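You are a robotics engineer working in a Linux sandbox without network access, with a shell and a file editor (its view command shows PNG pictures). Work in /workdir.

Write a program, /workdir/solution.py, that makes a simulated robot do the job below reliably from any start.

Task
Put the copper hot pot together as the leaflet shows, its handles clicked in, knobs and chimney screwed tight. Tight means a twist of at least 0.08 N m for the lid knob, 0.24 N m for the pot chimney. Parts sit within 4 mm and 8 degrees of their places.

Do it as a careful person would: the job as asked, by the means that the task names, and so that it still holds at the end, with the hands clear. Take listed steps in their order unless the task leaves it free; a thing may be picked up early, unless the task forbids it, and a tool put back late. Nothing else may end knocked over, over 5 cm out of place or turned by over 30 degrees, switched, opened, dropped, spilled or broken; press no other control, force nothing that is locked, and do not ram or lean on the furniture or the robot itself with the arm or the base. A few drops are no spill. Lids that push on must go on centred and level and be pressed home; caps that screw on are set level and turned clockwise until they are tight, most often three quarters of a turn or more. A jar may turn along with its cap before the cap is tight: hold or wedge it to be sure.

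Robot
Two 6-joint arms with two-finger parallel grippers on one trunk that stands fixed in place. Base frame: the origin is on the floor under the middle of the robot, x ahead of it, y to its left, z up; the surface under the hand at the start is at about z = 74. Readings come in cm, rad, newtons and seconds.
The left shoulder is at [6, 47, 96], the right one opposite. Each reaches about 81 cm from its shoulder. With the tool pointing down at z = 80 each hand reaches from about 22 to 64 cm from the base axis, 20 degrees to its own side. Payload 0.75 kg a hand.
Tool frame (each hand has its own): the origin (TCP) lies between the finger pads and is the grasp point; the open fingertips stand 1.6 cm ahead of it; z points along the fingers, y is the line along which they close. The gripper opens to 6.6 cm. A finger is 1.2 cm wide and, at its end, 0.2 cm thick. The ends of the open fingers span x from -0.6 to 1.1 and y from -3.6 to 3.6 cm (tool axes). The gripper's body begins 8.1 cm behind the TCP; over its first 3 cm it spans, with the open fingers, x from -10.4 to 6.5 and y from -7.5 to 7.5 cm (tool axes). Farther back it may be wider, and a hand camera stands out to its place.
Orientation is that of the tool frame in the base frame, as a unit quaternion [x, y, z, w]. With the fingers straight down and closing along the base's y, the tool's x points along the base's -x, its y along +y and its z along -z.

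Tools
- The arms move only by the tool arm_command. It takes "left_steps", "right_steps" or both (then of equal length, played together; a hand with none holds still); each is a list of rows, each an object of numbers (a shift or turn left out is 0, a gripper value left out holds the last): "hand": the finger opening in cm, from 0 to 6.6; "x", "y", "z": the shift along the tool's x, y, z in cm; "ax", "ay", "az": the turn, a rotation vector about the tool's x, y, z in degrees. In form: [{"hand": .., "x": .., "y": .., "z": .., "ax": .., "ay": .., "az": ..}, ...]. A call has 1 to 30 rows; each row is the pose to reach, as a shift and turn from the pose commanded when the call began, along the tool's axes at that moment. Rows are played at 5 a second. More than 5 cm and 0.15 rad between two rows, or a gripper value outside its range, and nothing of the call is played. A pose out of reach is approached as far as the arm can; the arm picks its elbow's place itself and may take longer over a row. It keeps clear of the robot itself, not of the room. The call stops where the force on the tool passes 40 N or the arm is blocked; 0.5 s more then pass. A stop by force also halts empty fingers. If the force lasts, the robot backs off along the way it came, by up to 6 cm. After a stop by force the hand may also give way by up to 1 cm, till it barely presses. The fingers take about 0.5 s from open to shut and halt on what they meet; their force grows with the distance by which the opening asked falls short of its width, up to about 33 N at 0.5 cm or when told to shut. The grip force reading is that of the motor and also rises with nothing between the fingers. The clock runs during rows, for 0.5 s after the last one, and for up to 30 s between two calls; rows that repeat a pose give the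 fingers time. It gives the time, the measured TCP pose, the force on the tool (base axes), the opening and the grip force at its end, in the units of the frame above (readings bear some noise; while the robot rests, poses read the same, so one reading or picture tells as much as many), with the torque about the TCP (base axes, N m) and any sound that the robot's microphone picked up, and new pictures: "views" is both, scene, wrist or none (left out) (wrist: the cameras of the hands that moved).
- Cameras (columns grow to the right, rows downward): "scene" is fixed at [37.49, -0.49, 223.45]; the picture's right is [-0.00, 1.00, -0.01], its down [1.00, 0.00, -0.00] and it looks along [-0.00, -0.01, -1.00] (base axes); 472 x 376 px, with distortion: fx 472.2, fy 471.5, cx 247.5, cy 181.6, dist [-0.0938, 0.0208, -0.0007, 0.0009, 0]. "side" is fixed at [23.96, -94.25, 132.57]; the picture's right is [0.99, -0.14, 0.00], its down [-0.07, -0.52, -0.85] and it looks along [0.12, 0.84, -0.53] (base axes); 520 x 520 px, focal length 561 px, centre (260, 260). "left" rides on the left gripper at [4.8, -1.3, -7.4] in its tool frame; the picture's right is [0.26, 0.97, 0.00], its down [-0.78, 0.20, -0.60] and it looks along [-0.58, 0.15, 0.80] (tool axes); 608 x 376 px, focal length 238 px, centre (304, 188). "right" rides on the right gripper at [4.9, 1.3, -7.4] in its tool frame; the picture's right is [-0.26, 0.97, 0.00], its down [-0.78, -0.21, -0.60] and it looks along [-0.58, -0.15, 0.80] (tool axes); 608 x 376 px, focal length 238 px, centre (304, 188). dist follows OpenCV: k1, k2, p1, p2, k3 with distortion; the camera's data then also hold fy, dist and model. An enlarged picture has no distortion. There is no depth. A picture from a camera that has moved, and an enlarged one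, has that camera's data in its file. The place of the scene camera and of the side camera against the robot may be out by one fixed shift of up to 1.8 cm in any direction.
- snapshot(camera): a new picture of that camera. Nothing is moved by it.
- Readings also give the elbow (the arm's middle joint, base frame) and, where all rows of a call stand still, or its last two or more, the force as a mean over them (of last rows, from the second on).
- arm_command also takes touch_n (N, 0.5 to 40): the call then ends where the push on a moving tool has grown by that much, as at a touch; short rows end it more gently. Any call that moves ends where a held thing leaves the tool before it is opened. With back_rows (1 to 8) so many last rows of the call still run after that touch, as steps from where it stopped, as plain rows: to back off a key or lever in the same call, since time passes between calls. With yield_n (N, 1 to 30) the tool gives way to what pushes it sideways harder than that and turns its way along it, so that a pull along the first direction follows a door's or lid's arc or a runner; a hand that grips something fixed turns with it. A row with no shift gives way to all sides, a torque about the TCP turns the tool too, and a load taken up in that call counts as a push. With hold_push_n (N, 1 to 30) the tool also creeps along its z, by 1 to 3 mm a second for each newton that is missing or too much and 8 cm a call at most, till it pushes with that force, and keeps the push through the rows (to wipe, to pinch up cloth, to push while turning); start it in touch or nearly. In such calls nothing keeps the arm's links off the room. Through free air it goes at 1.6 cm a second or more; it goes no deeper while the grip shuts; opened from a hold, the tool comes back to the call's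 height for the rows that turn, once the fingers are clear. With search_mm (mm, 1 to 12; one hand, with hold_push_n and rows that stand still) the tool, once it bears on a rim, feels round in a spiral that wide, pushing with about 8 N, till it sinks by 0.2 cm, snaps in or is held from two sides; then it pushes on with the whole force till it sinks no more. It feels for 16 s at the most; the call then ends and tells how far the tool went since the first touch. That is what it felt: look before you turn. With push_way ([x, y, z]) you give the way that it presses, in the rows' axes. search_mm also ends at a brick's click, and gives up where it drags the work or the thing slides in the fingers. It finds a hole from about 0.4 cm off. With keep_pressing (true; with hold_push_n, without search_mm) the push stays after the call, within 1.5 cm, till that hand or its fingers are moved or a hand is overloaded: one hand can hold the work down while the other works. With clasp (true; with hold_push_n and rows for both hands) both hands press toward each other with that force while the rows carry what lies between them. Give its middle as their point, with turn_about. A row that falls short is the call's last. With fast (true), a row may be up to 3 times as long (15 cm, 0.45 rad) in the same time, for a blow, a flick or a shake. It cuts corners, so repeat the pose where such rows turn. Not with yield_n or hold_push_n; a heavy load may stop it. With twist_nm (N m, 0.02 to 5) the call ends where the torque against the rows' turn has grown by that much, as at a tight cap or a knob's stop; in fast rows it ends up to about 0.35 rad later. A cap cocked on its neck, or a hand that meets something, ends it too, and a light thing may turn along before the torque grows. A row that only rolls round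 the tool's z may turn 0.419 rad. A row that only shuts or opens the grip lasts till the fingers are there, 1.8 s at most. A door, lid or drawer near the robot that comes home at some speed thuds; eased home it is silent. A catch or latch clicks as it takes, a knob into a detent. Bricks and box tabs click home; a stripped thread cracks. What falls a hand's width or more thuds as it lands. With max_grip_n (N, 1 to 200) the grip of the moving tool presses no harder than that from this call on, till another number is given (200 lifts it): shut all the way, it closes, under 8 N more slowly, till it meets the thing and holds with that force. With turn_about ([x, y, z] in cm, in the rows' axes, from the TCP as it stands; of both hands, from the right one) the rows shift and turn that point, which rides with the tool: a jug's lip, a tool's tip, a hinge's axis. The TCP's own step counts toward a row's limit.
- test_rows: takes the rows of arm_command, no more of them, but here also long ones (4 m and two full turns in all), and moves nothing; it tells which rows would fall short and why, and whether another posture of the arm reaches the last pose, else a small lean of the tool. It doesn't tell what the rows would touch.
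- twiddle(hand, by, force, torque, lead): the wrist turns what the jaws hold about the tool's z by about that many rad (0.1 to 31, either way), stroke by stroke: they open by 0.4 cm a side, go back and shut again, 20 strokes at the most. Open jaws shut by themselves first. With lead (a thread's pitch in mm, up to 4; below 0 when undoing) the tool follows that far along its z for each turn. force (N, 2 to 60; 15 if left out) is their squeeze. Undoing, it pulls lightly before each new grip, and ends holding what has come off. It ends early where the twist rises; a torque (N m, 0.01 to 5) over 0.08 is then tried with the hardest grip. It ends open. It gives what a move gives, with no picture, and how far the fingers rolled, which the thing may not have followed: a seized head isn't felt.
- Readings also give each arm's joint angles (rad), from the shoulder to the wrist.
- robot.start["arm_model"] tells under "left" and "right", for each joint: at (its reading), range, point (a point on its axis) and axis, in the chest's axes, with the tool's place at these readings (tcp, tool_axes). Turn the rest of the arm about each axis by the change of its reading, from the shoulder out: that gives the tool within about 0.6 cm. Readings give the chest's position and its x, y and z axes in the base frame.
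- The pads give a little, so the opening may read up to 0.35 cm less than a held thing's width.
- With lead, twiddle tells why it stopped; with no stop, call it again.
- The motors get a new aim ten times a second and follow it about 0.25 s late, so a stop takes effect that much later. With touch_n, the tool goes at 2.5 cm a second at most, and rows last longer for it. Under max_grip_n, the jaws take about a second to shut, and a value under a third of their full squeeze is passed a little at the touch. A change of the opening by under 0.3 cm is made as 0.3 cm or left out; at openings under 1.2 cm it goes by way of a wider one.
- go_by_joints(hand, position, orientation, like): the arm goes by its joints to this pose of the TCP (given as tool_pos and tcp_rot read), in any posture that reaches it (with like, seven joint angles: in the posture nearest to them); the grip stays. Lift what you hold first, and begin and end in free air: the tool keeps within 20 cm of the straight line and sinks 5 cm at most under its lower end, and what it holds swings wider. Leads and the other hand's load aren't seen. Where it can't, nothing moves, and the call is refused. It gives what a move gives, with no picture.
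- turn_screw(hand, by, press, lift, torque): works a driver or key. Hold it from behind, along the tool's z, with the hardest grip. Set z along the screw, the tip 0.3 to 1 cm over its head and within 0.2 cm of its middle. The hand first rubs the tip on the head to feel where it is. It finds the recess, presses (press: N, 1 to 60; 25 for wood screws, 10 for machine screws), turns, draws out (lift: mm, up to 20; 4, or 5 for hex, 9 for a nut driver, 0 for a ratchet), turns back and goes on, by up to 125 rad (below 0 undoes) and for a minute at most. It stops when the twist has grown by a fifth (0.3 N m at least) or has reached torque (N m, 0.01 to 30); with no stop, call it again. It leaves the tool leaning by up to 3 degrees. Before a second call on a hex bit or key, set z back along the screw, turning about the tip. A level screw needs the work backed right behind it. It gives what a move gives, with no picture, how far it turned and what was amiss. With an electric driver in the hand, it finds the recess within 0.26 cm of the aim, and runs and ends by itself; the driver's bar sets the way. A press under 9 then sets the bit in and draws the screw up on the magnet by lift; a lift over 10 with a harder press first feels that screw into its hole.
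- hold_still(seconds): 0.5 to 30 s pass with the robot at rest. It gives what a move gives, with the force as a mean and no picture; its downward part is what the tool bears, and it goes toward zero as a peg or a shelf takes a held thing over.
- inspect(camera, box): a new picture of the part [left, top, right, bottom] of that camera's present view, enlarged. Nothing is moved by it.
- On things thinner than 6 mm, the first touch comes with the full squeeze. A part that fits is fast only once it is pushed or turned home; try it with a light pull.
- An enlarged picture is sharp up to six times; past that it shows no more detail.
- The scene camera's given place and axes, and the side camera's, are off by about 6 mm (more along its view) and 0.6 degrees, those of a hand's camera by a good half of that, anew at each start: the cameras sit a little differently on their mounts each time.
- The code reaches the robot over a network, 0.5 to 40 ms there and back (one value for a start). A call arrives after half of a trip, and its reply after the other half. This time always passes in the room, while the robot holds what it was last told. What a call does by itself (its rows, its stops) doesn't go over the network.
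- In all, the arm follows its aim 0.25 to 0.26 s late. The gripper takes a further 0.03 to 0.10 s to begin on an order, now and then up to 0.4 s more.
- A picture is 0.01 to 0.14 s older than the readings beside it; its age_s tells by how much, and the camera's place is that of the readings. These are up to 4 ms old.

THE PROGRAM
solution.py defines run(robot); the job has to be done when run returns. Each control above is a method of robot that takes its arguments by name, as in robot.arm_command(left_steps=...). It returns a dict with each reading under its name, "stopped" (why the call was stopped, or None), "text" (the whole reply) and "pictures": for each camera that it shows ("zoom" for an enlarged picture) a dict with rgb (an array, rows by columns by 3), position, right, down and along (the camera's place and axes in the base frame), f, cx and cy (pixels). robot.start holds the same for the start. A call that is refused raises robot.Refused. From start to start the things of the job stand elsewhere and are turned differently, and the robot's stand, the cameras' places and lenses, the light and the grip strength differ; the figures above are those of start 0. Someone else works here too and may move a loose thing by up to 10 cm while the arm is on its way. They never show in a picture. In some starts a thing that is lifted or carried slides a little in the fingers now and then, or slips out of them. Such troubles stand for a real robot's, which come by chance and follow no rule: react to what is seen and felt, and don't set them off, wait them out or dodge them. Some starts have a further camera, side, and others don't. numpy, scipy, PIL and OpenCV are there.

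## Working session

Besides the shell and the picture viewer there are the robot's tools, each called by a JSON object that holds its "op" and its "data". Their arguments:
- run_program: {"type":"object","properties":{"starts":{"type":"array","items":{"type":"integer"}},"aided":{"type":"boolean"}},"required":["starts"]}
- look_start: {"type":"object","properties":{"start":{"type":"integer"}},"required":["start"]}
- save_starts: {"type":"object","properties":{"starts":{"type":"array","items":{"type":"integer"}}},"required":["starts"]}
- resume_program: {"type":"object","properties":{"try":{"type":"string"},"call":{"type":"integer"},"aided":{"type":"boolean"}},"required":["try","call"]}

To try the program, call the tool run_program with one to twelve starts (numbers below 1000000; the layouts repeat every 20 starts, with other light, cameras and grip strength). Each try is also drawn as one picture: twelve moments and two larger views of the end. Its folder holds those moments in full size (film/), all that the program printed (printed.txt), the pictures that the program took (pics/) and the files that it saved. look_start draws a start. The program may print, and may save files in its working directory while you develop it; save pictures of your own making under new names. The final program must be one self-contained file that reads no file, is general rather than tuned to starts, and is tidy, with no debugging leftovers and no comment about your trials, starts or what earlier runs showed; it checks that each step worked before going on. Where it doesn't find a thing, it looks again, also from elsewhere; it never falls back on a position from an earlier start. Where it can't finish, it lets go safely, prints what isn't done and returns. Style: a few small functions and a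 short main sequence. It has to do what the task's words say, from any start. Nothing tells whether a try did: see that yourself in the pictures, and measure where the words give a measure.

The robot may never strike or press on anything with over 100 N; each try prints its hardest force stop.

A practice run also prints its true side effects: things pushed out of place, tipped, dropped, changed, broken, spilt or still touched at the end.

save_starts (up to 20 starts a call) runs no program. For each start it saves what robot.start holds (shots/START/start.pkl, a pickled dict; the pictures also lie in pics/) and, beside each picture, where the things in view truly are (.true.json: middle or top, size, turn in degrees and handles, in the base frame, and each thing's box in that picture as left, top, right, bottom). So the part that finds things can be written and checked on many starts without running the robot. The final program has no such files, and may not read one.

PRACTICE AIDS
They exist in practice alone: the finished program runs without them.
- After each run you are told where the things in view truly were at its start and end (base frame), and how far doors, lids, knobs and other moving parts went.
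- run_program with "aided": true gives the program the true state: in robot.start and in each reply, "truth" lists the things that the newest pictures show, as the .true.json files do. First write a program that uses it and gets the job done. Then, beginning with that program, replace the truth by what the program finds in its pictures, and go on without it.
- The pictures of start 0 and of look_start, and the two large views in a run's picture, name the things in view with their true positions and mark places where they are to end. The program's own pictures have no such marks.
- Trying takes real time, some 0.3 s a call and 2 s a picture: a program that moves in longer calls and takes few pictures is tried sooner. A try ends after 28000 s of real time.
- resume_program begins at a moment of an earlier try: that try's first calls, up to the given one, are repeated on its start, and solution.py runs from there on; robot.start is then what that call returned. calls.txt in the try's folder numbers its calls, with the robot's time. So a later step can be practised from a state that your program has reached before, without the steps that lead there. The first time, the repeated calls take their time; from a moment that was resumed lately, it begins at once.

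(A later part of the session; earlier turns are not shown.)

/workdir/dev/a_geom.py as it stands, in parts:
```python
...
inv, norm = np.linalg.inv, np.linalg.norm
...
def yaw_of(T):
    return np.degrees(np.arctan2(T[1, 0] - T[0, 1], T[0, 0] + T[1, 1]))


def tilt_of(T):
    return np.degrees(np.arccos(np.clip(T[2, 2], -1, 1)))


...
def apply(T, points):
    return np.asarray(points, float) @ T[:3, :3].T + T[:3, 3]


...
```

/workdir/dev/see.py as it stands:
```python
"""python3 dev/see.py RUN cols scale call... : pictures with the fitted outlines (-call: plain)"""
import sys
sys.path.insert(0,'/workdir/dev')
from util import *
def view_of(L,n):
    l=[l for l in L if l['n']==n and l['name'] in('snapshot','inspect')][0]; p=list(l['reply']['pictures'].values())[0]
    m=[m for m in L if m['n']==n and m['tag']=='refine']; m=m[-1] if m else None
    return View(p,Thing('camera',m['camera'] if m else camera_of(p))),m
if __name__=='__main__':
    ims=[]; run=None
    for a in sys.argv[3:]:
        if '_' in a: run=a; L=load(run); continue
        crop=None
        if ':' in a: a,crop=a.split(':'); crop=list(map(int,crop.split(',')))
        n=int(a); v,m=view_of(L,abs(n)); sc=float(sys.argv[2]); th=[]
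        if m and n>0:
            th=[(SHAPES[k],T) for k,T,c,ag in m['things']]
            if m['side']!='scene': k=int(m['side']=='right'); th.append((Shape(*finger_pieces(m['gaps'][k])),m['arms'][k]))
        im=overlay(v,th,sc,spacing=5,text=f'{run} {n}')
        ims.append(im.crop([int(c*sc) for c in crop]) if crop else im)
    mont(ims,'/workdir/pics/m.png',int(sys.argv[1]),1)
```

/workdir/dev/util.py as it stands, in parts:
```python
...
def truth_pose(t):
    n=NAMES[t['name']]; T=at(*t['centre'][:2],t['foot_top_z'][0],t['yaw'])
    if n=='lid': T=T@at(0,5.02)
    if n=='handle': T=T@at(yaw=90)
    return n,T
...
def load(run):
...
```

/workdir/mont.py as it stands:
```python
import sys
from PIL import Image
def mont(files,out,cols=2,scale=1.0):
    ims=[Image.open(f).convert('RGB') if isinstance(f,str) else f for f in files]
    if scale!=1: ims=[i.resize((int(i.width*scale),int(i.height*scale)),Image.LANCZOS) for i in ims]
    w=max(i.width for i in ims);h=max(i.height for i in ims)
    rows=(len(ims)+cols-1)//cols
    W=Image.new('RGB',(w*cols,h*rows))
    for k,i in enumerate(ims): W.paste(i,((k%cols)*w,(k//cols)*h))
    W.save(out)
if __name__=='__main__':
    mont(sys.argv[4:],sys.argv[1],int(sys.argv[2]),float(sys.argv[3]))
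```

View /workdir/pics/m.png

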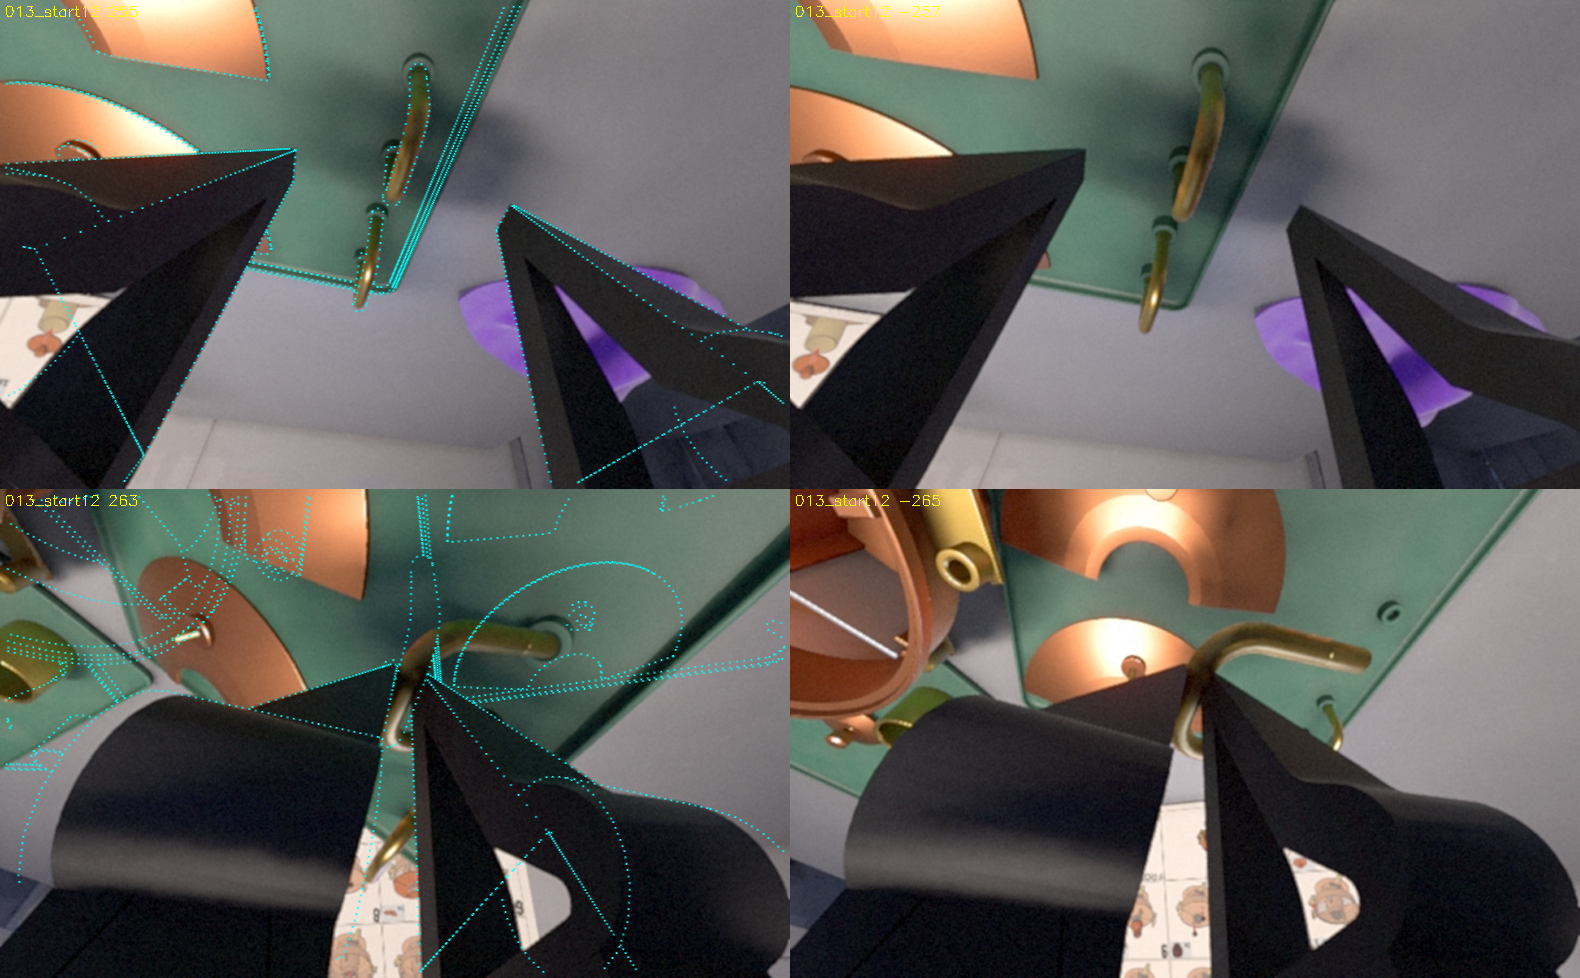

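```bash
cd /workdir; python3 dev/log.py 013_start4 20 130 | cut -c1-330
```

```text
20 take/reach t56 r F -12 -13 -1 Tz -0.03 gap 6.60/0  z 91.13 miss 0.3 0.0 -0.2 21 PIC 0.1mm 0.1d | pot 0.75 d0.2 e(-1 -1 -0) tilt 0.0/0 yaw 0 
22 take/reach t58 r F 14 16 -1 Tz 0.01 gap 6.60/0  z 91.14 miss -0.6 -0.6 -0.1 
23 take/reach t59 r F -9 -7 1 Tz 0.00 gap 6.60/0  z 89.08 miss 0.2 -0.3 0.4 
24 take/grip t61 r F -12 -15 -1 Tz 0.03 gap 5.98/33  
25 move_pot/slide_pot t65 r F -1 -21 1 Tz -0.01 gap 5.96/33  z 89.16 miss -0.8 -2.4 0.8 26 PIC [yaw score 0.35 by 2.00 second 0.08] [yaw score 0.35 by -2.75 second 0.32] 0.0mm 0.1d | pot* 0.63 d0.6 e(1 -2 1) tilt 0.9/1 yaw 0 
27 slide_pot/let_go t67 r F 1 -1 -3 Tz -0.01 gap 5.96/33  
28 let_go/grip t68 r F -1 -2 -3 Tz 0.01 gap 6.60/0  
29 slide_pot/let_go t70 r F 1 -1 -7 Tz 0.01 gap 6.60/0  z 92.95 miss -1.5 0.9 -0.4 
30 let_go/grip t71 r F 0 0 -6 Tz -0.01 gap 6.60/0  31 PIC 1.0mm 0.3d | pot 0.72 d0.8 e(0 -1 -1) tilt 0.4/0 yaw 0 
32 checkpoint t73 r F 2 2 -5 Tz 0.01 gap 6.60/0  [checkpoint label 0] [plan pan cost 32.87] 
33 take/travel t79 l F 1 -3 5 Tz 0.03 gap 6.60/0  z 80.93 miss 1.1 -0.8 -2.8 34 PIC 2.2mm 0.6d | pan 0.54 d2.2 e(-0 -1 0) tilt 0.0/0 yaw 1 
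35 take/reach t81 l F 2 -4 5 Tz -0.04 gap 6.60/0  z 79.18 miss 1.9 -0.2 -2.3 
36 take/reach t82 l F 6 -7 -5 Tz -0.03 gap 6.60/0  z 79.26 miss 1.1 0.4 -1.5 37 PIC 0.3mm 0.1d 
38 take/reach t83 l F 2 -0 -7 Tz 0.06 gap 3.41/0  z 79.25 miss 0.4 -0.2 -1.7 
39 take/reach t85 l F 1 -3 5 Tz -0.02 gap 3.41/0  z 77.06 miss 0.6 -0.3 -1.5 
40 take/grip t87 l F 1 -2 7 Tz -0.12 gap 1.47/34  
41 install t88 l F -0 -0 -7 Tz 0.06 gap 1.47/33  z 81.39 miss 0.1 0.2 -1.3 
42 install t94 l F 8 -7 -6 Tz -0.08 gap 1.47/33  z 81.50 miss -0.9 0.2 0.0 43 PIC 0.7mm 0.2d | pot 0.46 d0.7 e(0 -0 -1) tilt 0.4/0 yaw 0 | pan* 0.58 d0.8 e(0 -2 2) tilt 0.6/1 yaw 0 
44 put_down/reach t96 l F 2 -4 5 Tz -0.08 gap 1.47/33  z 77.39 miss -0.4 -0.1 -1.1 
45 install/put_down t97 l F 1 -2 20 Tz -0.02 gap 1.47/34  z 76.94 miss 0.1 -0.1 1.4 
46 put_down/let_go t98 l F -1 1 2 Tz 0.02 gap 1.47/33  
47 let_go/grip t100 l F -2 3 1 Tz 0.05 gap 2.57/0  
48 put_down/let_go t101 l F -2 0 -9 Tz 0.07 gap 2.57/0  z 80.92 miss 0.8 0.1 -0.5 
49 let_go/grip t103 l F -0 -1 -7 Tz -0.05 gap 6.58/0  50 PIC 1.0mm 0.2d | pot 0.55 d0.5 e(1 -0 -1) tilt 0.3/0 yaw 0 | pan 0.70 d1.6 e(1 -1 -0) tilt 0.2/0 yaw -0 
51 park/travel t108 r F 3 9 4 Tz -0.03 gap 6.60/0  z 105.04 miss 2.6 2.7 0.4 
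52 take/travel t110 l F 6 -2 0 Tz -0.12 gap 6.58/0  z 80.89 miss 2.4 0.1 1.5 53 PIC 0.6mm 0.2d | pot 0.45 d1.0 e(1 -0 -1) tilt 0.2/0 yaw 0 | pan 0.67 d0.5 e(1 -1 -0) tilt 0.0/0 yaw -0 
54 take/reach t112 l F 4 2 4 Tz -0.15 gap 6.58/0  z 79.04 miss -1.0 0.8 -1.1 55 PIC 0.3mm 0.1d | pot 0.47 d0.6 e(1 -0 -1) tilt 0.1/0 yaw 0 
56 take/reach t114 l F 2 -1 -6 Tz -0.13 gap 3.37/0  z 79.04 miss -0.9 0.6 -1.0 
57 take/reach t115 l F -6 2 5 Tz -0.10 gap 3.37/0  z 77.05 miss -0.5 1.2 -2.0 
58 take/reach t116 l F 4 0 -9 Tz 0.00 gap 3.37/0  z 77.19 miss 0.3 0.8 -0.6 
59 take/grip t118 l F 4 -0 0 Tz 0.02 gap 1.47/33  
60 slide_in/travel t121 l F 3 -1 4 Tz -0.20 gap 1.47/33  z 79.11 miss -0.7 2.1 -1.6 61 PIC 0.3mm 0.1d | pot 0.51 d0.3 e(1 -0 -1) tilt 0.1/0 yaw 0 | pan* 0.56 d0.4 e(1 -1 3) tilt 2.1/2 yaw -0 
62 slide_in/reach t124 l F -7 6 4 Tz -0.08 gap 1.47/33  z 78.81 miss -1.1 0.9 -0.9 
63 slide_in/reach t125 l F -3 1 -3 Tz 0.18 gap 1.47/33  z 78.87 miss 0.5 0.1 -0.3 64 PIC 0.9mm 0.2d | pot 0.44 d0.5 e(1 -0 -1) tilt 0.1/0 yaw 0 | pan* 0.56 d0.1 e(0 0 4) tilt 3.0/3 yaw -1 
65 slide_in/reach t128 l F -8 7 5 Tz -0.09 gap 1.47/33  z 78.50 miss -0.8 1.2 -0.6 
66 slide_in/reach t129 l F -8 4 4 Tz 0.06 gap 1.47/33  z 78.45 miss -0.7 1.0 -1.0 
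67 slide_in/reach t130 l F 2 -2 -4 Tz -0.08 gap 1.47/33  z 78.53 miss 0.8 -0.0 -0.2 68 PIC 0.8mm 0.0d | pot 0.46 d1.0 e(1 -0 -1) tilt 0.1/0 yaw 0 | pan* 0.57 d0.1 e(-0 1 4) tilt 3.9/4 yaw 0 
69 install/slide_in t133 l F -7 18 7 Tz -0.22 gap 1.47/33  z 77.99 miss 3.0 7.4 -3.1 70 PIC [moved pan near 0.34 far 0.52 motion 0.29 0.21 0.24 2.43 -0.76 -2.20] 0.2mm 0.1d | pot 0.23 d0.4 e(1 13 -1) tilt 0.1/0 yaw -6 | pan* 0.43 d0.6 e(2 -1 2) tilt 1.9/2 yaw 1 [slid off 0.11 -8.47 0.52] 
71 install/slide_in t136 l F -5 17 5 Tz -0.28 gap 1.47/33  z 77.62 miss 2.2 7.8 -5.0 72 PIC [moved pan near 0.18 far 0.35 motion 0.17 0.06 0.39 3.27 -0.86 -1.21] 0.5mm 0.1d | pot -0.10 d0.4 e(-0 41 -1) tilt 0.1/0 yaw -16 | pan* 0.36 d3.9 e(10 -0 -3) tilt 2.9/1 yaw 8 [slid off -0.06 -4.96 0.01] 
73 install/slide_in t139 l F -8 19 5 Tz 0.05 gap 1.47/33  z 77.57 miss 5.0 8.4 -3.9 74 PIC 0.2mm 0.1d | pot -0.05 d0.3 e(1 59 -1) tilt 0.0/0 yaw -24 | pan* 0.20 d2.2 e(21 -3 -1) tilt 1.4/0 yaw 16 [slid off -0.49 -2.03 0.15] 
75 install/slide_in t142 l F -8 18 5 Tz 0.11 gap 1.47/32  z 77.30 miss 5.1 7.2 -2.8 76 PIC 0.0mm 0.0d | pot -0.07 d0.0 e(2 67 -1) tilt 0.0/0 yaw -28 | pan* 0.16 d0.3 e(26 -3 -2) tilt 1.3/1 yaw 20 [slid off -0.49 -0.70 -0.14] 
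77 install/slide_in t144 l F -3 16 7 Tz -0.28 gap 1.47/33  z 76.88 miss 6.1 7.4 -2.9 78 PIC [moved pan near 0.37 far 0.47 motion 0.18 0.01 0.56 4.34 -0.61 -1.35] 0.1mm 0.0d | pot -0.03 d0.1 e(2 70 -1) tilt 0.0/0 yaw -29 | pan* 0.31 d1.1 e(26 -5 4) tilt 2.9/3 yaw 20 [slid off -0.46 -0.21 0.02] 
79 install/let_go t146 l F -3 3 -1 Tz 0.17 gap 1.47/33  
80 let_go/grip t147 l F -0 -1 -1 Tz 0.11 gap 2.57/0  
81 install/let_go t149 l F 7 -10 -7 Tz 0.15 gap 2.57/0  z 80.49 miss -0.6 -0.3 -0.1 
82 let_go/grip t150 l F 3 -5 -6 Tz 0.13 gap 6.58/0  83 PIC 0.6mm 0.1d | pot 0.06 d0.7 e(2 70 -1) tilt 0.1/0 yaw -29 | pan 0.01 d0.8 e(23 -8 5) tilt 0.1/3 yaw 21 [placed pan off -0.01 0.02 0.02 turn 0.00 0.03 -0.42] 
84 checkpoint t152 r F 0 1 0 Tz 0.01 gap 6.60/0  [checkpoint label 1] [plan grate cost 0.16] 
85 park/travel t154 l F 2 -1 -7 Tz 0.01 gap 6.58/0  z 104.42 miss 1.3 0.8 -5.8 
86 take/travel t157 r F 1 2 6 Tz 0.10 gap 6.60/0  z 86.44 miss -0.2 0.6 -0.7 87 PIC 1.4mm 0.2d | pot 0.02 d0.9 e(2 70 -1) tilt 0.1/0 yaw -29 | grat 0.56 d1.1 e(0 -1 0) tilt 0.0/0 
88 take/reach t159 r F 2 0 6 Tz 0.08 gap 6.60/0  z 84.62 miss 0.4 -1.5 -1.1 89 PIC 0.2mm 0.1d | pot 0.08 d0.2 e(2 70 -1) tilt 0.1/0 yaw -29 | grat 0.57 d0.3 e(1 -1 -0) tilt 0.0/0 
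90 take/reach t160 r F 9 4 -4 Tz 0.07 gap 2.79/0  z 84.63 miss 0.0 -0.0 -0.9 
91 take/reach t162 r F 3 1 4 Tz 0.08 gap 2.79/0  z 82.55 miss -0.1 0.3 0.1 
92 take/grip t164 r F 2 -0 6 Tz 0.02 gap 0.88/33  
93 lower_in/travel t167 r F -8 -14 -5 Tz 0.02 gap 0.88/33  z 98.66 miss -1.6 -1.7 5.9 94 PIC [moved grate near 0.01 far 0.28 motion -3.04 -3.13 0.81 -23.43 22.80 -0.58] 0.2mm 0.1d | pot 0.05 d0.7 e(3 70 -1) tilt 0.1/0 yaw -28 | grat* 0.56 d4.8 e(-10 -23 16) tilt 36.2/37 
95 lower_in/reach t170 r F 8 12 -1 Tz 0.11 gap 0.88/33  z 97.27 miss -0.2 0.3 -0.5 96 PIC 0.1mm 0.1d | pot 0.13 d0.1 e(3 70 -1) tilt 0.1/0 yaw -28 | grat* 0.60 d0.1 e(1 0 -1) tilt 0.3/1 
97 lower_in/reach t172 r F -1 0 4 Tz 0.11 gap 0.88/33  z 96.62 miss -0.3 -0.3 -1.9 
98 lower_in/reach t173 r F -2 1 -8 Tz -0.05 gap 0.88/33  z 96.67 miss -0.7 -0.4 -1.3 
99 lower_in/reach t174 r F 2 2 -6 Tz 0.11 gap 0.88/33  z 96.73 miss 0.9 -0.8 -0.8 100 PIC 0.1mm 0.1d | pot 0.16 d0.1 e(3 70 -1) tilt 0.1/0 yaw -28 | grat* 0.57 d0.1 e(1 0 -1) tilt 0.2/0 
101 lower_in/reach t176 r F 8 10 -3 Tz -0.01 gap 0.88/33  z 96.86 miss -0.4 -0.1 0.6 
102 install/lower_in t177 r F 2 1 4 Tz 0.08 gap 0.88/33  z 95.70 miss 0.5 -0.9 -1.0 [peck height 5.32 depth 6.12 off 0.02 -0.11] 
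103 install/lower_in t180 r F 0 -7 17 Tz 0.28 gap 0.88/33  z 92.33 miss 4.3 3.9 21.5 104 PIC [moved grate near 0.50 far 0.61 motion -0.34 -0.31 -0.20 -2.56 2.96 0.53] 0.4mm 0.1d | pot 0.10 d0.4 e(3 70 -1) tilt 0.1/0 yaw -28 | grat* 0.63 d0.2 e(2 0 -2) tilt 1.4/3 [down height 1.87 off 0.63 0.16] 
105 install/let_go t181 r F 1 1 -0 Tz 0.17 gap 0.88/32  
106 let_go/grip t183 r F 1 -0 1 Tz 0.20 gap 1.98/0  
107 install/let_go t184 r F 6 9 -4 Tz -0.19 gap 1.98/0  z 95.15 miss 1.4 -0.9 0.7 
108 let_go/grip t186 r F 6 10 -3 Tz -0.07 gap 6.60/0  109 PIC 0.1mm 0.0d | pot 0.11 d0.1 e(3 70 -1) tilt 0.1/0 yaw -28 | grat -0.10 d0.3 e(30 29 53) tilt 0.1/105 [placed grate off 0.01 0.00 0.02 turn -0.02 0.04 -0.00] 
110 checkpoint t187 r F 5 9 -3 Tz -0.08 gap 6.60/0  [checkpoint label 2] [plan charcoal cost 1.83] 
111 take/travel t190 r F -10 -4 0 Tz -0.04 gap 6.60/0  z 86.26 miss -0.7 2.7 2.6 112 PIC 0.3mm 0.2d | pot 0.04 d0.8 e(3 70 -1) tilt 0.1/0 yaw -28 | char 0.80 d0.4 e(1 -0 -0) tilt 0.0/0 
113 take/reach t192 r F 1 2 4 Tz 0.00 gap 6.60/0  z 84.17 miss 0.1 0.7 -0.3 114 PIC 0.2mm 0.0d | pot -0.10 d0.3 e(3 70 -1) tilt 0.1/0 yaw -28 | char 0.80 d0.1 e(1 -1 -0) tilt 0.0/0 
115 take/reach t194 r F 0 0 -7 Tz -0.04 gap 5.39/0  z 84.15 miss -1.4 -0.5 -0.4 
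116 take/reach t195 r F 2 1 6 Tz 0.00 gap 5.39/0  z 81.93 miss -0.4 -0.2 -0.6 
117 take/grip t197 r F -1 -1 8 Tz -0.05 gap 3.45/33  
118 lower_in/travel t200 r F -8 -16 -7 Tz 0.03 gap 3.48/33  z 100.13 miss -2.3 0.2 6.1 119 PIC 0.3mm 0.1d | pot 0.06 d0.5 e(13 65 -1) tilt 0.1/0 yaw -21 | char* 0.10 d0.2 e(16 19 1) tilt 0.8/48 | grat 0.04 d0.4 e(34 24 53) tilt 0.1/105 
120 lower_in/reach t203 r F 2 2 5 Tz 0.00 gap 3.48/33  z 98.66 miss -1.8 2.1 -1.5 
121 lower_in/reach t204 r F 2 4 -5 Tz -0.03 gap 3.48/33  z 98.71 miss -2.3 1.0 -1.0 122 PIC 0.2mm 0.1d | pot 0.07 d0.4 e(13 65 -1) tilt 0.1/0 yaw -21 | char* 0.15 d0.2 e(16 18 1) tilt 0.2/48 | grat 0.06 d0.4 e(34 24 53) tilt 0.1/105 
123 lower_in/reach t206 r F 9 17 2 Tz 0.00 gap 3.48/33  z 98.32 miss -0.5 0.4 0.2 124 PIC 0.1mm 0.1d | pot 0.06 d0.3 e(13 65 -1) tilt 0.1/0 yaw -21 | char* 0.15 d0.1 e(16 19 1) tilt 0.1/48 | grat 0.03 d0.2 e(34 24 53) tilt 0.1/105 
125 lower_in/reach t207 r F 5 8 0 Tz -0.03 gap 3.48/33  z 97.99 miss -1.2 -0.7 -3.0 
126 lower_in/reach t208 r F -6 -9 -4 Tz -0.01 gap 3.48/32  z 98.00 miss -1.1 -0.8 -2.9 
127 install/lower_in t210 r F 1 3 5 Tz -0.01 gap 3.48/33  z 97.21 miss 0.1 -0.5 -0.8 [peck height 6.98 depth 7.76 off -0.04 -0.07] 
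128 install/lower_in t212 r F 1 6 8 Tz -0.12 gap 3.45/33  z 90.59 miss -1.4 5.5 5.6 129 PIC 0.2mm 0.0d | pot 0.02 d0.2 e(20 71 -1) tilt 0.1/0 yaw -25 | char* 0.00 d0.1 e(20 24 -37) tilt 1.5/96 | grat 0.03 d0.2 e(44 31 53) tilt 0.1/105 [down height 0.37 off 0.24 0.77] 
130 install/let_go t214 r F 1 3 -2 Tz -0.02 gap 3.45/33  
```

```bash
cd /workdir; python3 dev/see.py 2 2.6 013_start4 68:150,0,450,190 -68:150,0,450,190 70:150,0,450,190 -70:150,0,450,190 -72:150,0,450,190 -83:150,0,450,190; python3 dev/log.py 013_start12 44 66 | cut -c1-300
```

```text
44 slide_in/travel t94 l F 2 0 6 Tz -0.21 gap 1.49/21  z 79.24 miss -1.8 -1.2 -0.5 45 PIC 0.5mm 0.2d | pot 0.45 d0.6 e(4 1 -0) tilt 0.1/0 yaw -0 | pan* 0.46 d1.3 e(3 4 4) tilt 2.1/2 yaw -0 
46 slide_in/reach t97 l F -6 5 5 Tz -0.13 gap 1.49/20  z 78.78 miss -1.3 2.0 -0.7 
47 slide_in/reach t98 l F -3 4 -2 Tz -0.07 gap 1.49/21  z 78.82 miss -0.9 1.2 -0.3 
48 slide_in/reach t99 l F -4 3 4 Tz -0.14 gap 1.49/21  z 78.81 miss -0.6 0.7 -0.4 49 PIC 0.5mm 0.1d | pot 0.48 d0.5 e(4 1 -0) tilt 0.2/0 yaw -0 | pan* 0.46 d0.2 e(3 3 5) tilt 3.1/3 yaw -0 
50 slide_in/reach t102 l F -6 7 5 Tz -0.12 gap 1.49/21  z 78.40 miss 0.7 -0.9 -0.8 51 PIC 0.2mm 0.1d | pot 0.51 d0.2 e(4 1 -0) tilt 0.2/0 yaw -0 | pan* 0.54 d0.3 e(4 4 5) tilt 3.7/3 yaw -0 
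52 install/slide_in t104 l F -6 7 4 Tz -0.03 gap 1.49/21  z 78.22 miss -0.2 0.2 -0.1 53 PIC 0.3mm 0.0d | pot 0.39 d0.3 e(4 1 -0) tilt 0.2/0 yaw -0 | pan* 0.35 d0.2 e(4 4 4) tilt 3.6/3 yaw -0 [slid off 0.04 -8.09 0.60] 
54 install/slide_in t108 l F -7 7 5 Tz 0.10 gap 1.49/21  z 77.77 miss 0.7 -1.1 -1.4 55 PIC [moved pan near 0.34 far 0.44 motion 0.07 -0.05 0.39 2.29 -0.49 -0.56] 0.3mm 0.1d | pot 0.55 d0.4 e(4 1 -0) tilt 0.2/0 yaw -0 | pan* 0.39 d0.4 e(3 4 4) tilt 0.7/1 yaw -1 [slid off 0.02 -4.00 0.68] 
56 install/slide_in t110 l F -6 9 4 Tz 0.01 gap 1.49/21  z 77.64 miss 1.2 1.0 -0.4 57 PIC 0.7mm 0.1d | pot 0.58 d0.8 e(4 1 -0) tilt 0.2/0 yaw -0 | pan* 0.43 d0.1 e(4 4 2) tilt 1.5/1 yaw -0 [slid off -0.05 -1.28 0.38] 
58 install/slide_in t112 l F -12 22 14 Tz 0.01 gap 1.51/21  z 77.16 miss -0.0 5.2 -1.6 59 PIC [moved pan near 0.35 far 0.45 motion -0.02 -0.40 -0.47 -4.62 1.21 -0.60] 0.2mm 0.1d | pot 0.54 d0.2 e(3 1 -0) tilt 0.2/0 yaw -0 | pan* 0.42 d1.5 e(4 4 -8) tilt 7.6/0 yaw -1 [slid off -0.02 -1.10 -0.62] 
60 install/slide_in t115 l F -3 6 8 Tz -0.20 gap 1.24/21  z 76.60 miss 1.1 3.9 -1.1 61 PIC [moved pan near 0.17 far 0.44 motion -0.31 -0.86 0.40 1.38 -0.73 0.66] 0.3mm 0.0d | pot 0.54 d0.4 e(3 4 -0) tilt 0.2/0 yaw 1 | pan* 0.42 d1.0 e(6 2 4) tilt 2.3/4 yaw 2 [slid off -0.44 -0.89 0.26] 
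62 install/let_go t116 l F -0 -1 -2 Tz 0.19 gap 1.24/21  
63 let_go/grip t118 l F 1 -1 -2 Tz -0.06 gap 2.62/0  
64 install/let_go t119 l F 6 -8 -8 Tz 0.21 gap 2.62/0  z 79.62 miss -0.1 1.1 -2.3 
65 let_go/grip t121 l F 7 -7 -8 Tz 0.10 gap 6.59/0  66 PIC 0.9mm 0.3d | pot 0.57 d1.2 e(3 4 -0) tilt 0.2/0 yaw 1 | pan 0.40 d2.3 e(4 -4 -2) tilt 0.3/0 yaw -0 [placed pan off -0.08 -0.18 -0.00 turn 0.09 -0.10 -1.00] 
```

View /workdir/pics/m.png

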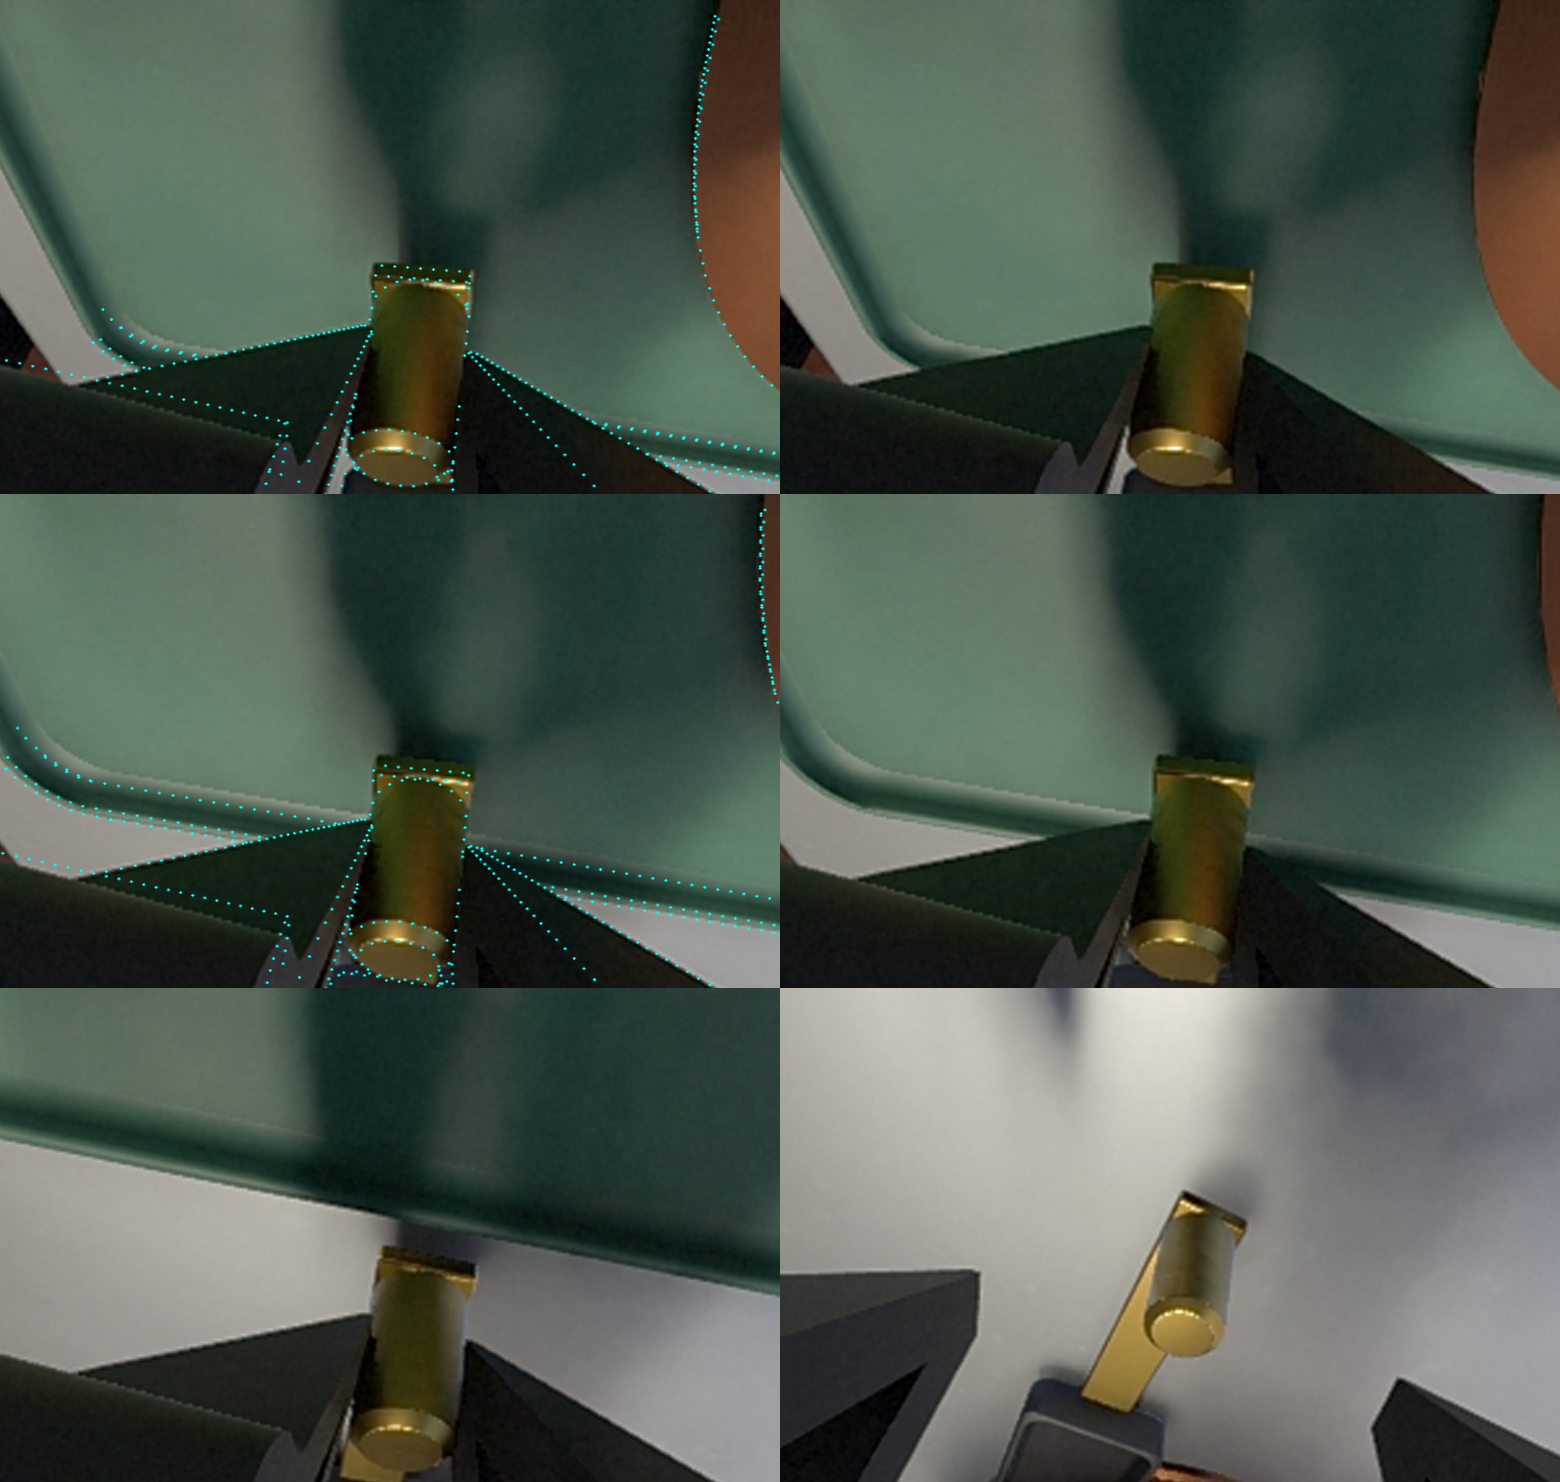

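```bash
cd /workdir; python3 dev/see.py 2 1.4 013_start4 53 64 68 -70 013_start12 51 -66; cat > /tmp/a.py <<'E'
import sys; sys.path.insert(0,'/workdir/dev')
from util import *
for run,a,b in(('013_start4',60,84),('013_start12',44,70)):
  L=load(run)
  for l in L:
    if l['name']=='snapshot' and a<=l['n']<=b:
        tt={t['name']:t for t in l['reply']['truth']}
        if 'ash pan' in tt and 'copper hot pot' in tt:
            P=truth_pose(tt['copper hot pot'])[1]; A=truth_pose(tt['ash pan'])[1]; D=inv(P)@A
            print(run,l['n'],D[:3,3],'%.1f'%yaw_of(D),tt['ash pan']['tilt'],tt['ash pan']['foot_top_z'],tt['ash pan']['centre'])
print(tt['ash pan'],tt['copper hot pot'])
E
python3 /tmp/a.py; cat runs/013_start12/printed.txt | tail -30 | cut -c1-400
```

```text
013_start4 61 [  0.24 -21.4    1.7 ] 1.0 2 [75.7, 79.5] [29.4, 16.5, 77.6]
013_start4 64 [  0.21 -17.08   1.2 ] 1.0 3 [75.2, 79.3] [29.8, 12.2, 77.2]
013_start4 68 [  0.02 -14.66   0.8 ] -0.0 4 [74.8, 79.0] [30.2, 9.8, 76.9]
013_start4 70 [ -1.28 -13.4    0.6 ] -9.0 2 [74.6, 78.4] [30.2, 7.3, 76.5]
013_start4 72 [ -2.83 -12.41   0.6 ] -25.0 1 [74.6, 78.1] [29.8, 3.7, 76.3]
013_start4 74 [ -3.88 -11.34   0.6 ] -40.0 0 [74.6, 77.9] [29.4, 1.1, 76.3]
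013_start4 76 [ -4.23 -10.73   0.4 ] -48.0 1 [74.4, 77.9] [29.1, -0.2, 76.1]
013_start4 78 [ -4.41 -10.65   0.  ] -50.0 3 [74.0, 78.0] [29.1, -0.5, 76.0]
013_start4 83 [ -4.33 -10.71  -0.1 ] -50.0 3 [73.9, 78.0] [29.0, -0.5, 76.0]
013_start12 45 [  0.23 -20.74   1.7 ] 0.0 2 [75.7, 79.5] [28.6, 15.6, 77.6]
013_start12 49 [  0.02 -17.     1.1 ] 0.0 3 [75.1, 79.1] [29.2, 11.9, 77.1]
013_start12 51 [ -0.01 -14.48   0.6 ] 0.0 3 [74.6, 78.8] [29.5, 9.4, 76.7]
013_start12 53 [  0.   -11.46   0.6 ] 0.0 3 [74.6, 78.6] [29.8, 6.4, 76.6]
013_start12 55 [-0.07 -7.33  0.6 ] 0.0 1 [74.6, 78.1] [30.3, 2.3, 76.4]
013_start12 57 [-0.08 -4.62  0.6 ] 0.0 1 [74.6, 78.0] [30.6, -0.4, 76.3]
013_start12 59 [ 0.04 -4.43  0.6 ] 0.0 0 [74.6, 77.8] [30.6, -0.6, 76.2]
013_start12 61 [-0.11 -4.71  0.2 ] -0.0 4 [74.2, 78.7] [30.8, -0.6, 76.4]
013_start12 66 [-0.   -4.62  0.6 ] -0.0 0 [74.6, 77.8] [30.7, -0.7, 76.2]
013_start12 70 [-0.   -4.62  0.6 ] -0.0 0 [74.6, 77.8] [30.7, -0.7, 76.2]
{'name': 'ash pan', 'centre': [30.7, -0.7, 76.2], 'size': [4.4, 16.0, 3.2], 'yaw': -175.0, 'tilt': 0, 'foot_top_z': [74.6, 77.8]} {'name': 'copper hot pot', 'centre': [31.1, -5.3, 81.2], 'size': [24.6, 20.8, 14.5], 'yaw': -175.0, 'tilt': 0, 'foot_top_z': [74.0, 88.5]}
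 (most recent call last):
  File "solution.py", line 1326, in run
    _run(Spy(robot))
    ~~~~^^^^^^^^^^^^
  File "solution.py", line 1244, in run
    install(world, kind)
    ~~~~~~~^^^^^^^^^^^^^
  File "solution.py", line 1204, in install
    move_pot(world, yaw_of(world.pot.pose) + turn - (45 * np.sign(turn) if kind == "divider" else 0))
    ~~~~~~~~^^^^^^^^^^^^^^^^^^^^^^^^^^^^^^^^^^^^^^^^^^^^^^^^^^^^^^^^^^^^^^^^^^^^^^^^^^^^^^^^^^^^^^^^^
  File "solution.py", line 1053, in move_pot
    take(world, arm, pot, hold)
    ~~~~^^^^^^^^^^^^^^^^^^^^^^^
  File "solution.py", line 959, in take
    raise Mishap(f"the {thing.kind} is not where it was")
<run_path>.Mishap: the pot is not where it was
```

View /workdir/pics/m.png

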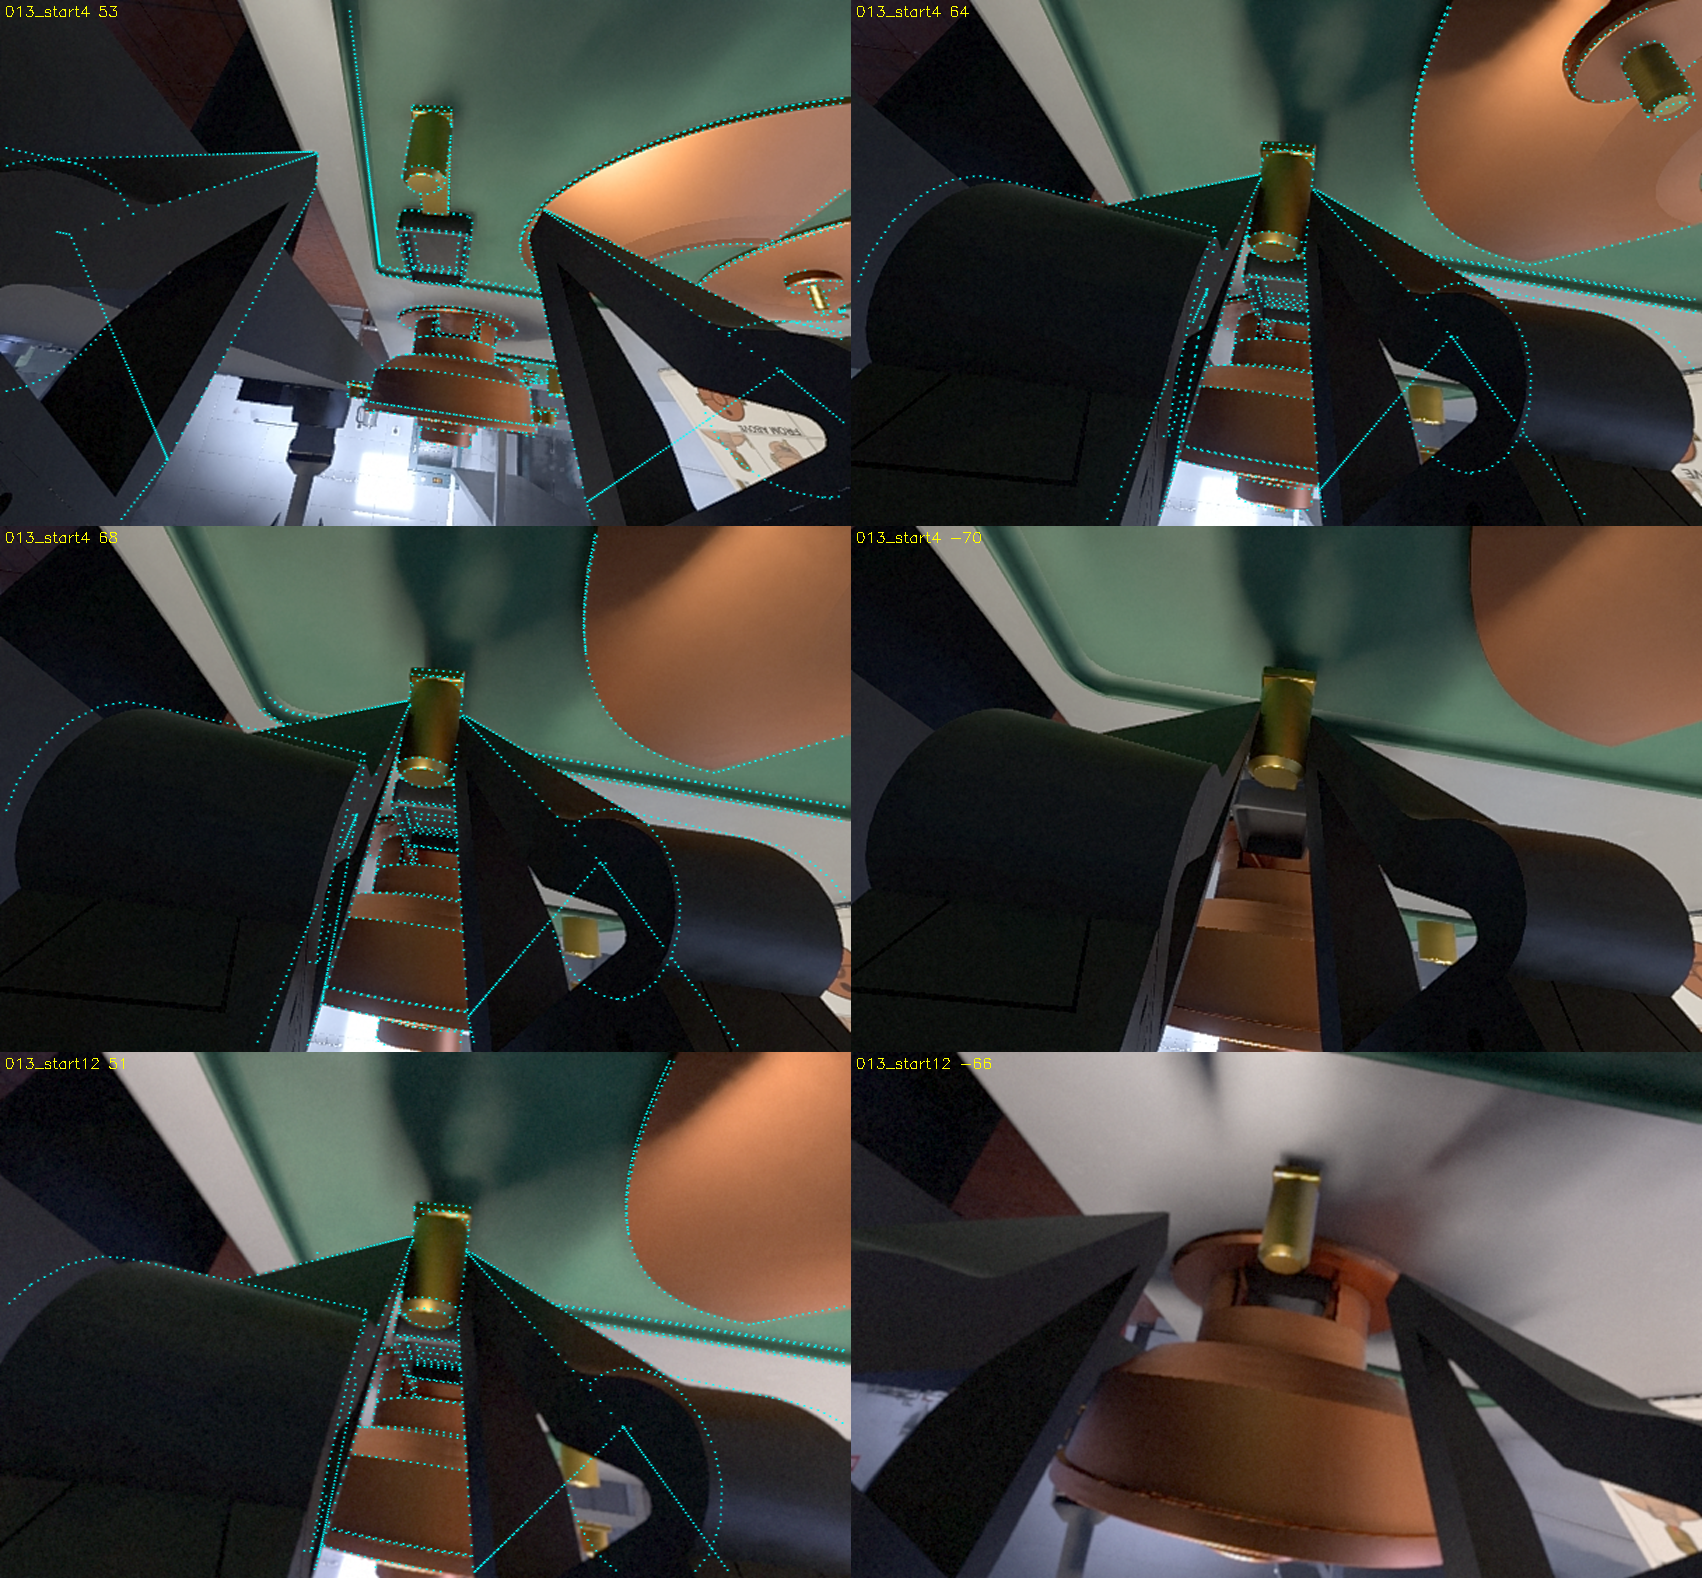

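```bash
cd /workdir; python3 dev/see.py 2 1.4 013_start12 -55 -57 -59 -61; cat > /tmp/a.py <<'E'
import sys; sys.path.insert(0,'/workdir/dev')
from util import *
L=load('013_start12')
for l in L:
    if l['tag']=='refine' and 53<=l['n']<=61:
        P=[T for k,T,c,a in l['things'] if k=='pot'][0]
        A=inv(P)@l['arms'][0]
        print(l['n'],'tool',A[:3,3],'pitch',180-tilt_of(A),'cam',(inv(P)@l['camera'])[:3,3],'body',apply(A,[(6.5,0,-8.1),(6.5,0,-11.1)]).ravel())
E
python3 /tmp/a.py; ls start0 start0/pics pics | head -60; python3 -c "
from PIL import Image; print(Image.open('/workdir/runs/013_start12/film.png').size)"
```

```text
53 tool [ -0.04 -19.12   4.25] pitch 27.577317516750014 cam [ -0.64 -26.37   8.33] body [ -2.59 -28.28   8.42  -3.   -29.61  11.08]
55 tool [ -0.1  -15.01   3.79] pitch 28.475179663717654 cam [ -0.7  -22.32   7.75] body [ -2.65 -24.24   7.82  -3.05 -25.61  10.45]
57 tool [ -0.11 -12.25   3.65] pitch 27.283387688718335 cam [ -0.62 -19.49   7.76] body [ -2.55 -21.42   7.87  -2.92 -22.74  10.53]
59 tool [ -0.07 -11.59   3.18] pitch 27.744574072642507 cam [ -0.63 -18.85   7.23] body [ -2.57 -20.78   7.32  -2.96 -22.12   9.97]
61 tool [ -0.14 -10.85   2.64] pitch 35.4261633682311 cam [ -0.69 -18.59   5.7 ] body [ -2.59 -20.54   5.47  -3.05 -22.22   7.92]
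pics:
all_scene.png
m.png
m0.png
m1.png
m10.png
m2.png

start0:
pics

start0/pics:
000_left.json
000_left.png
000_right.json
000_right.png
000_scene.json
000_scene.png
000_side.json
000_side.png
(1280, 1000)
```

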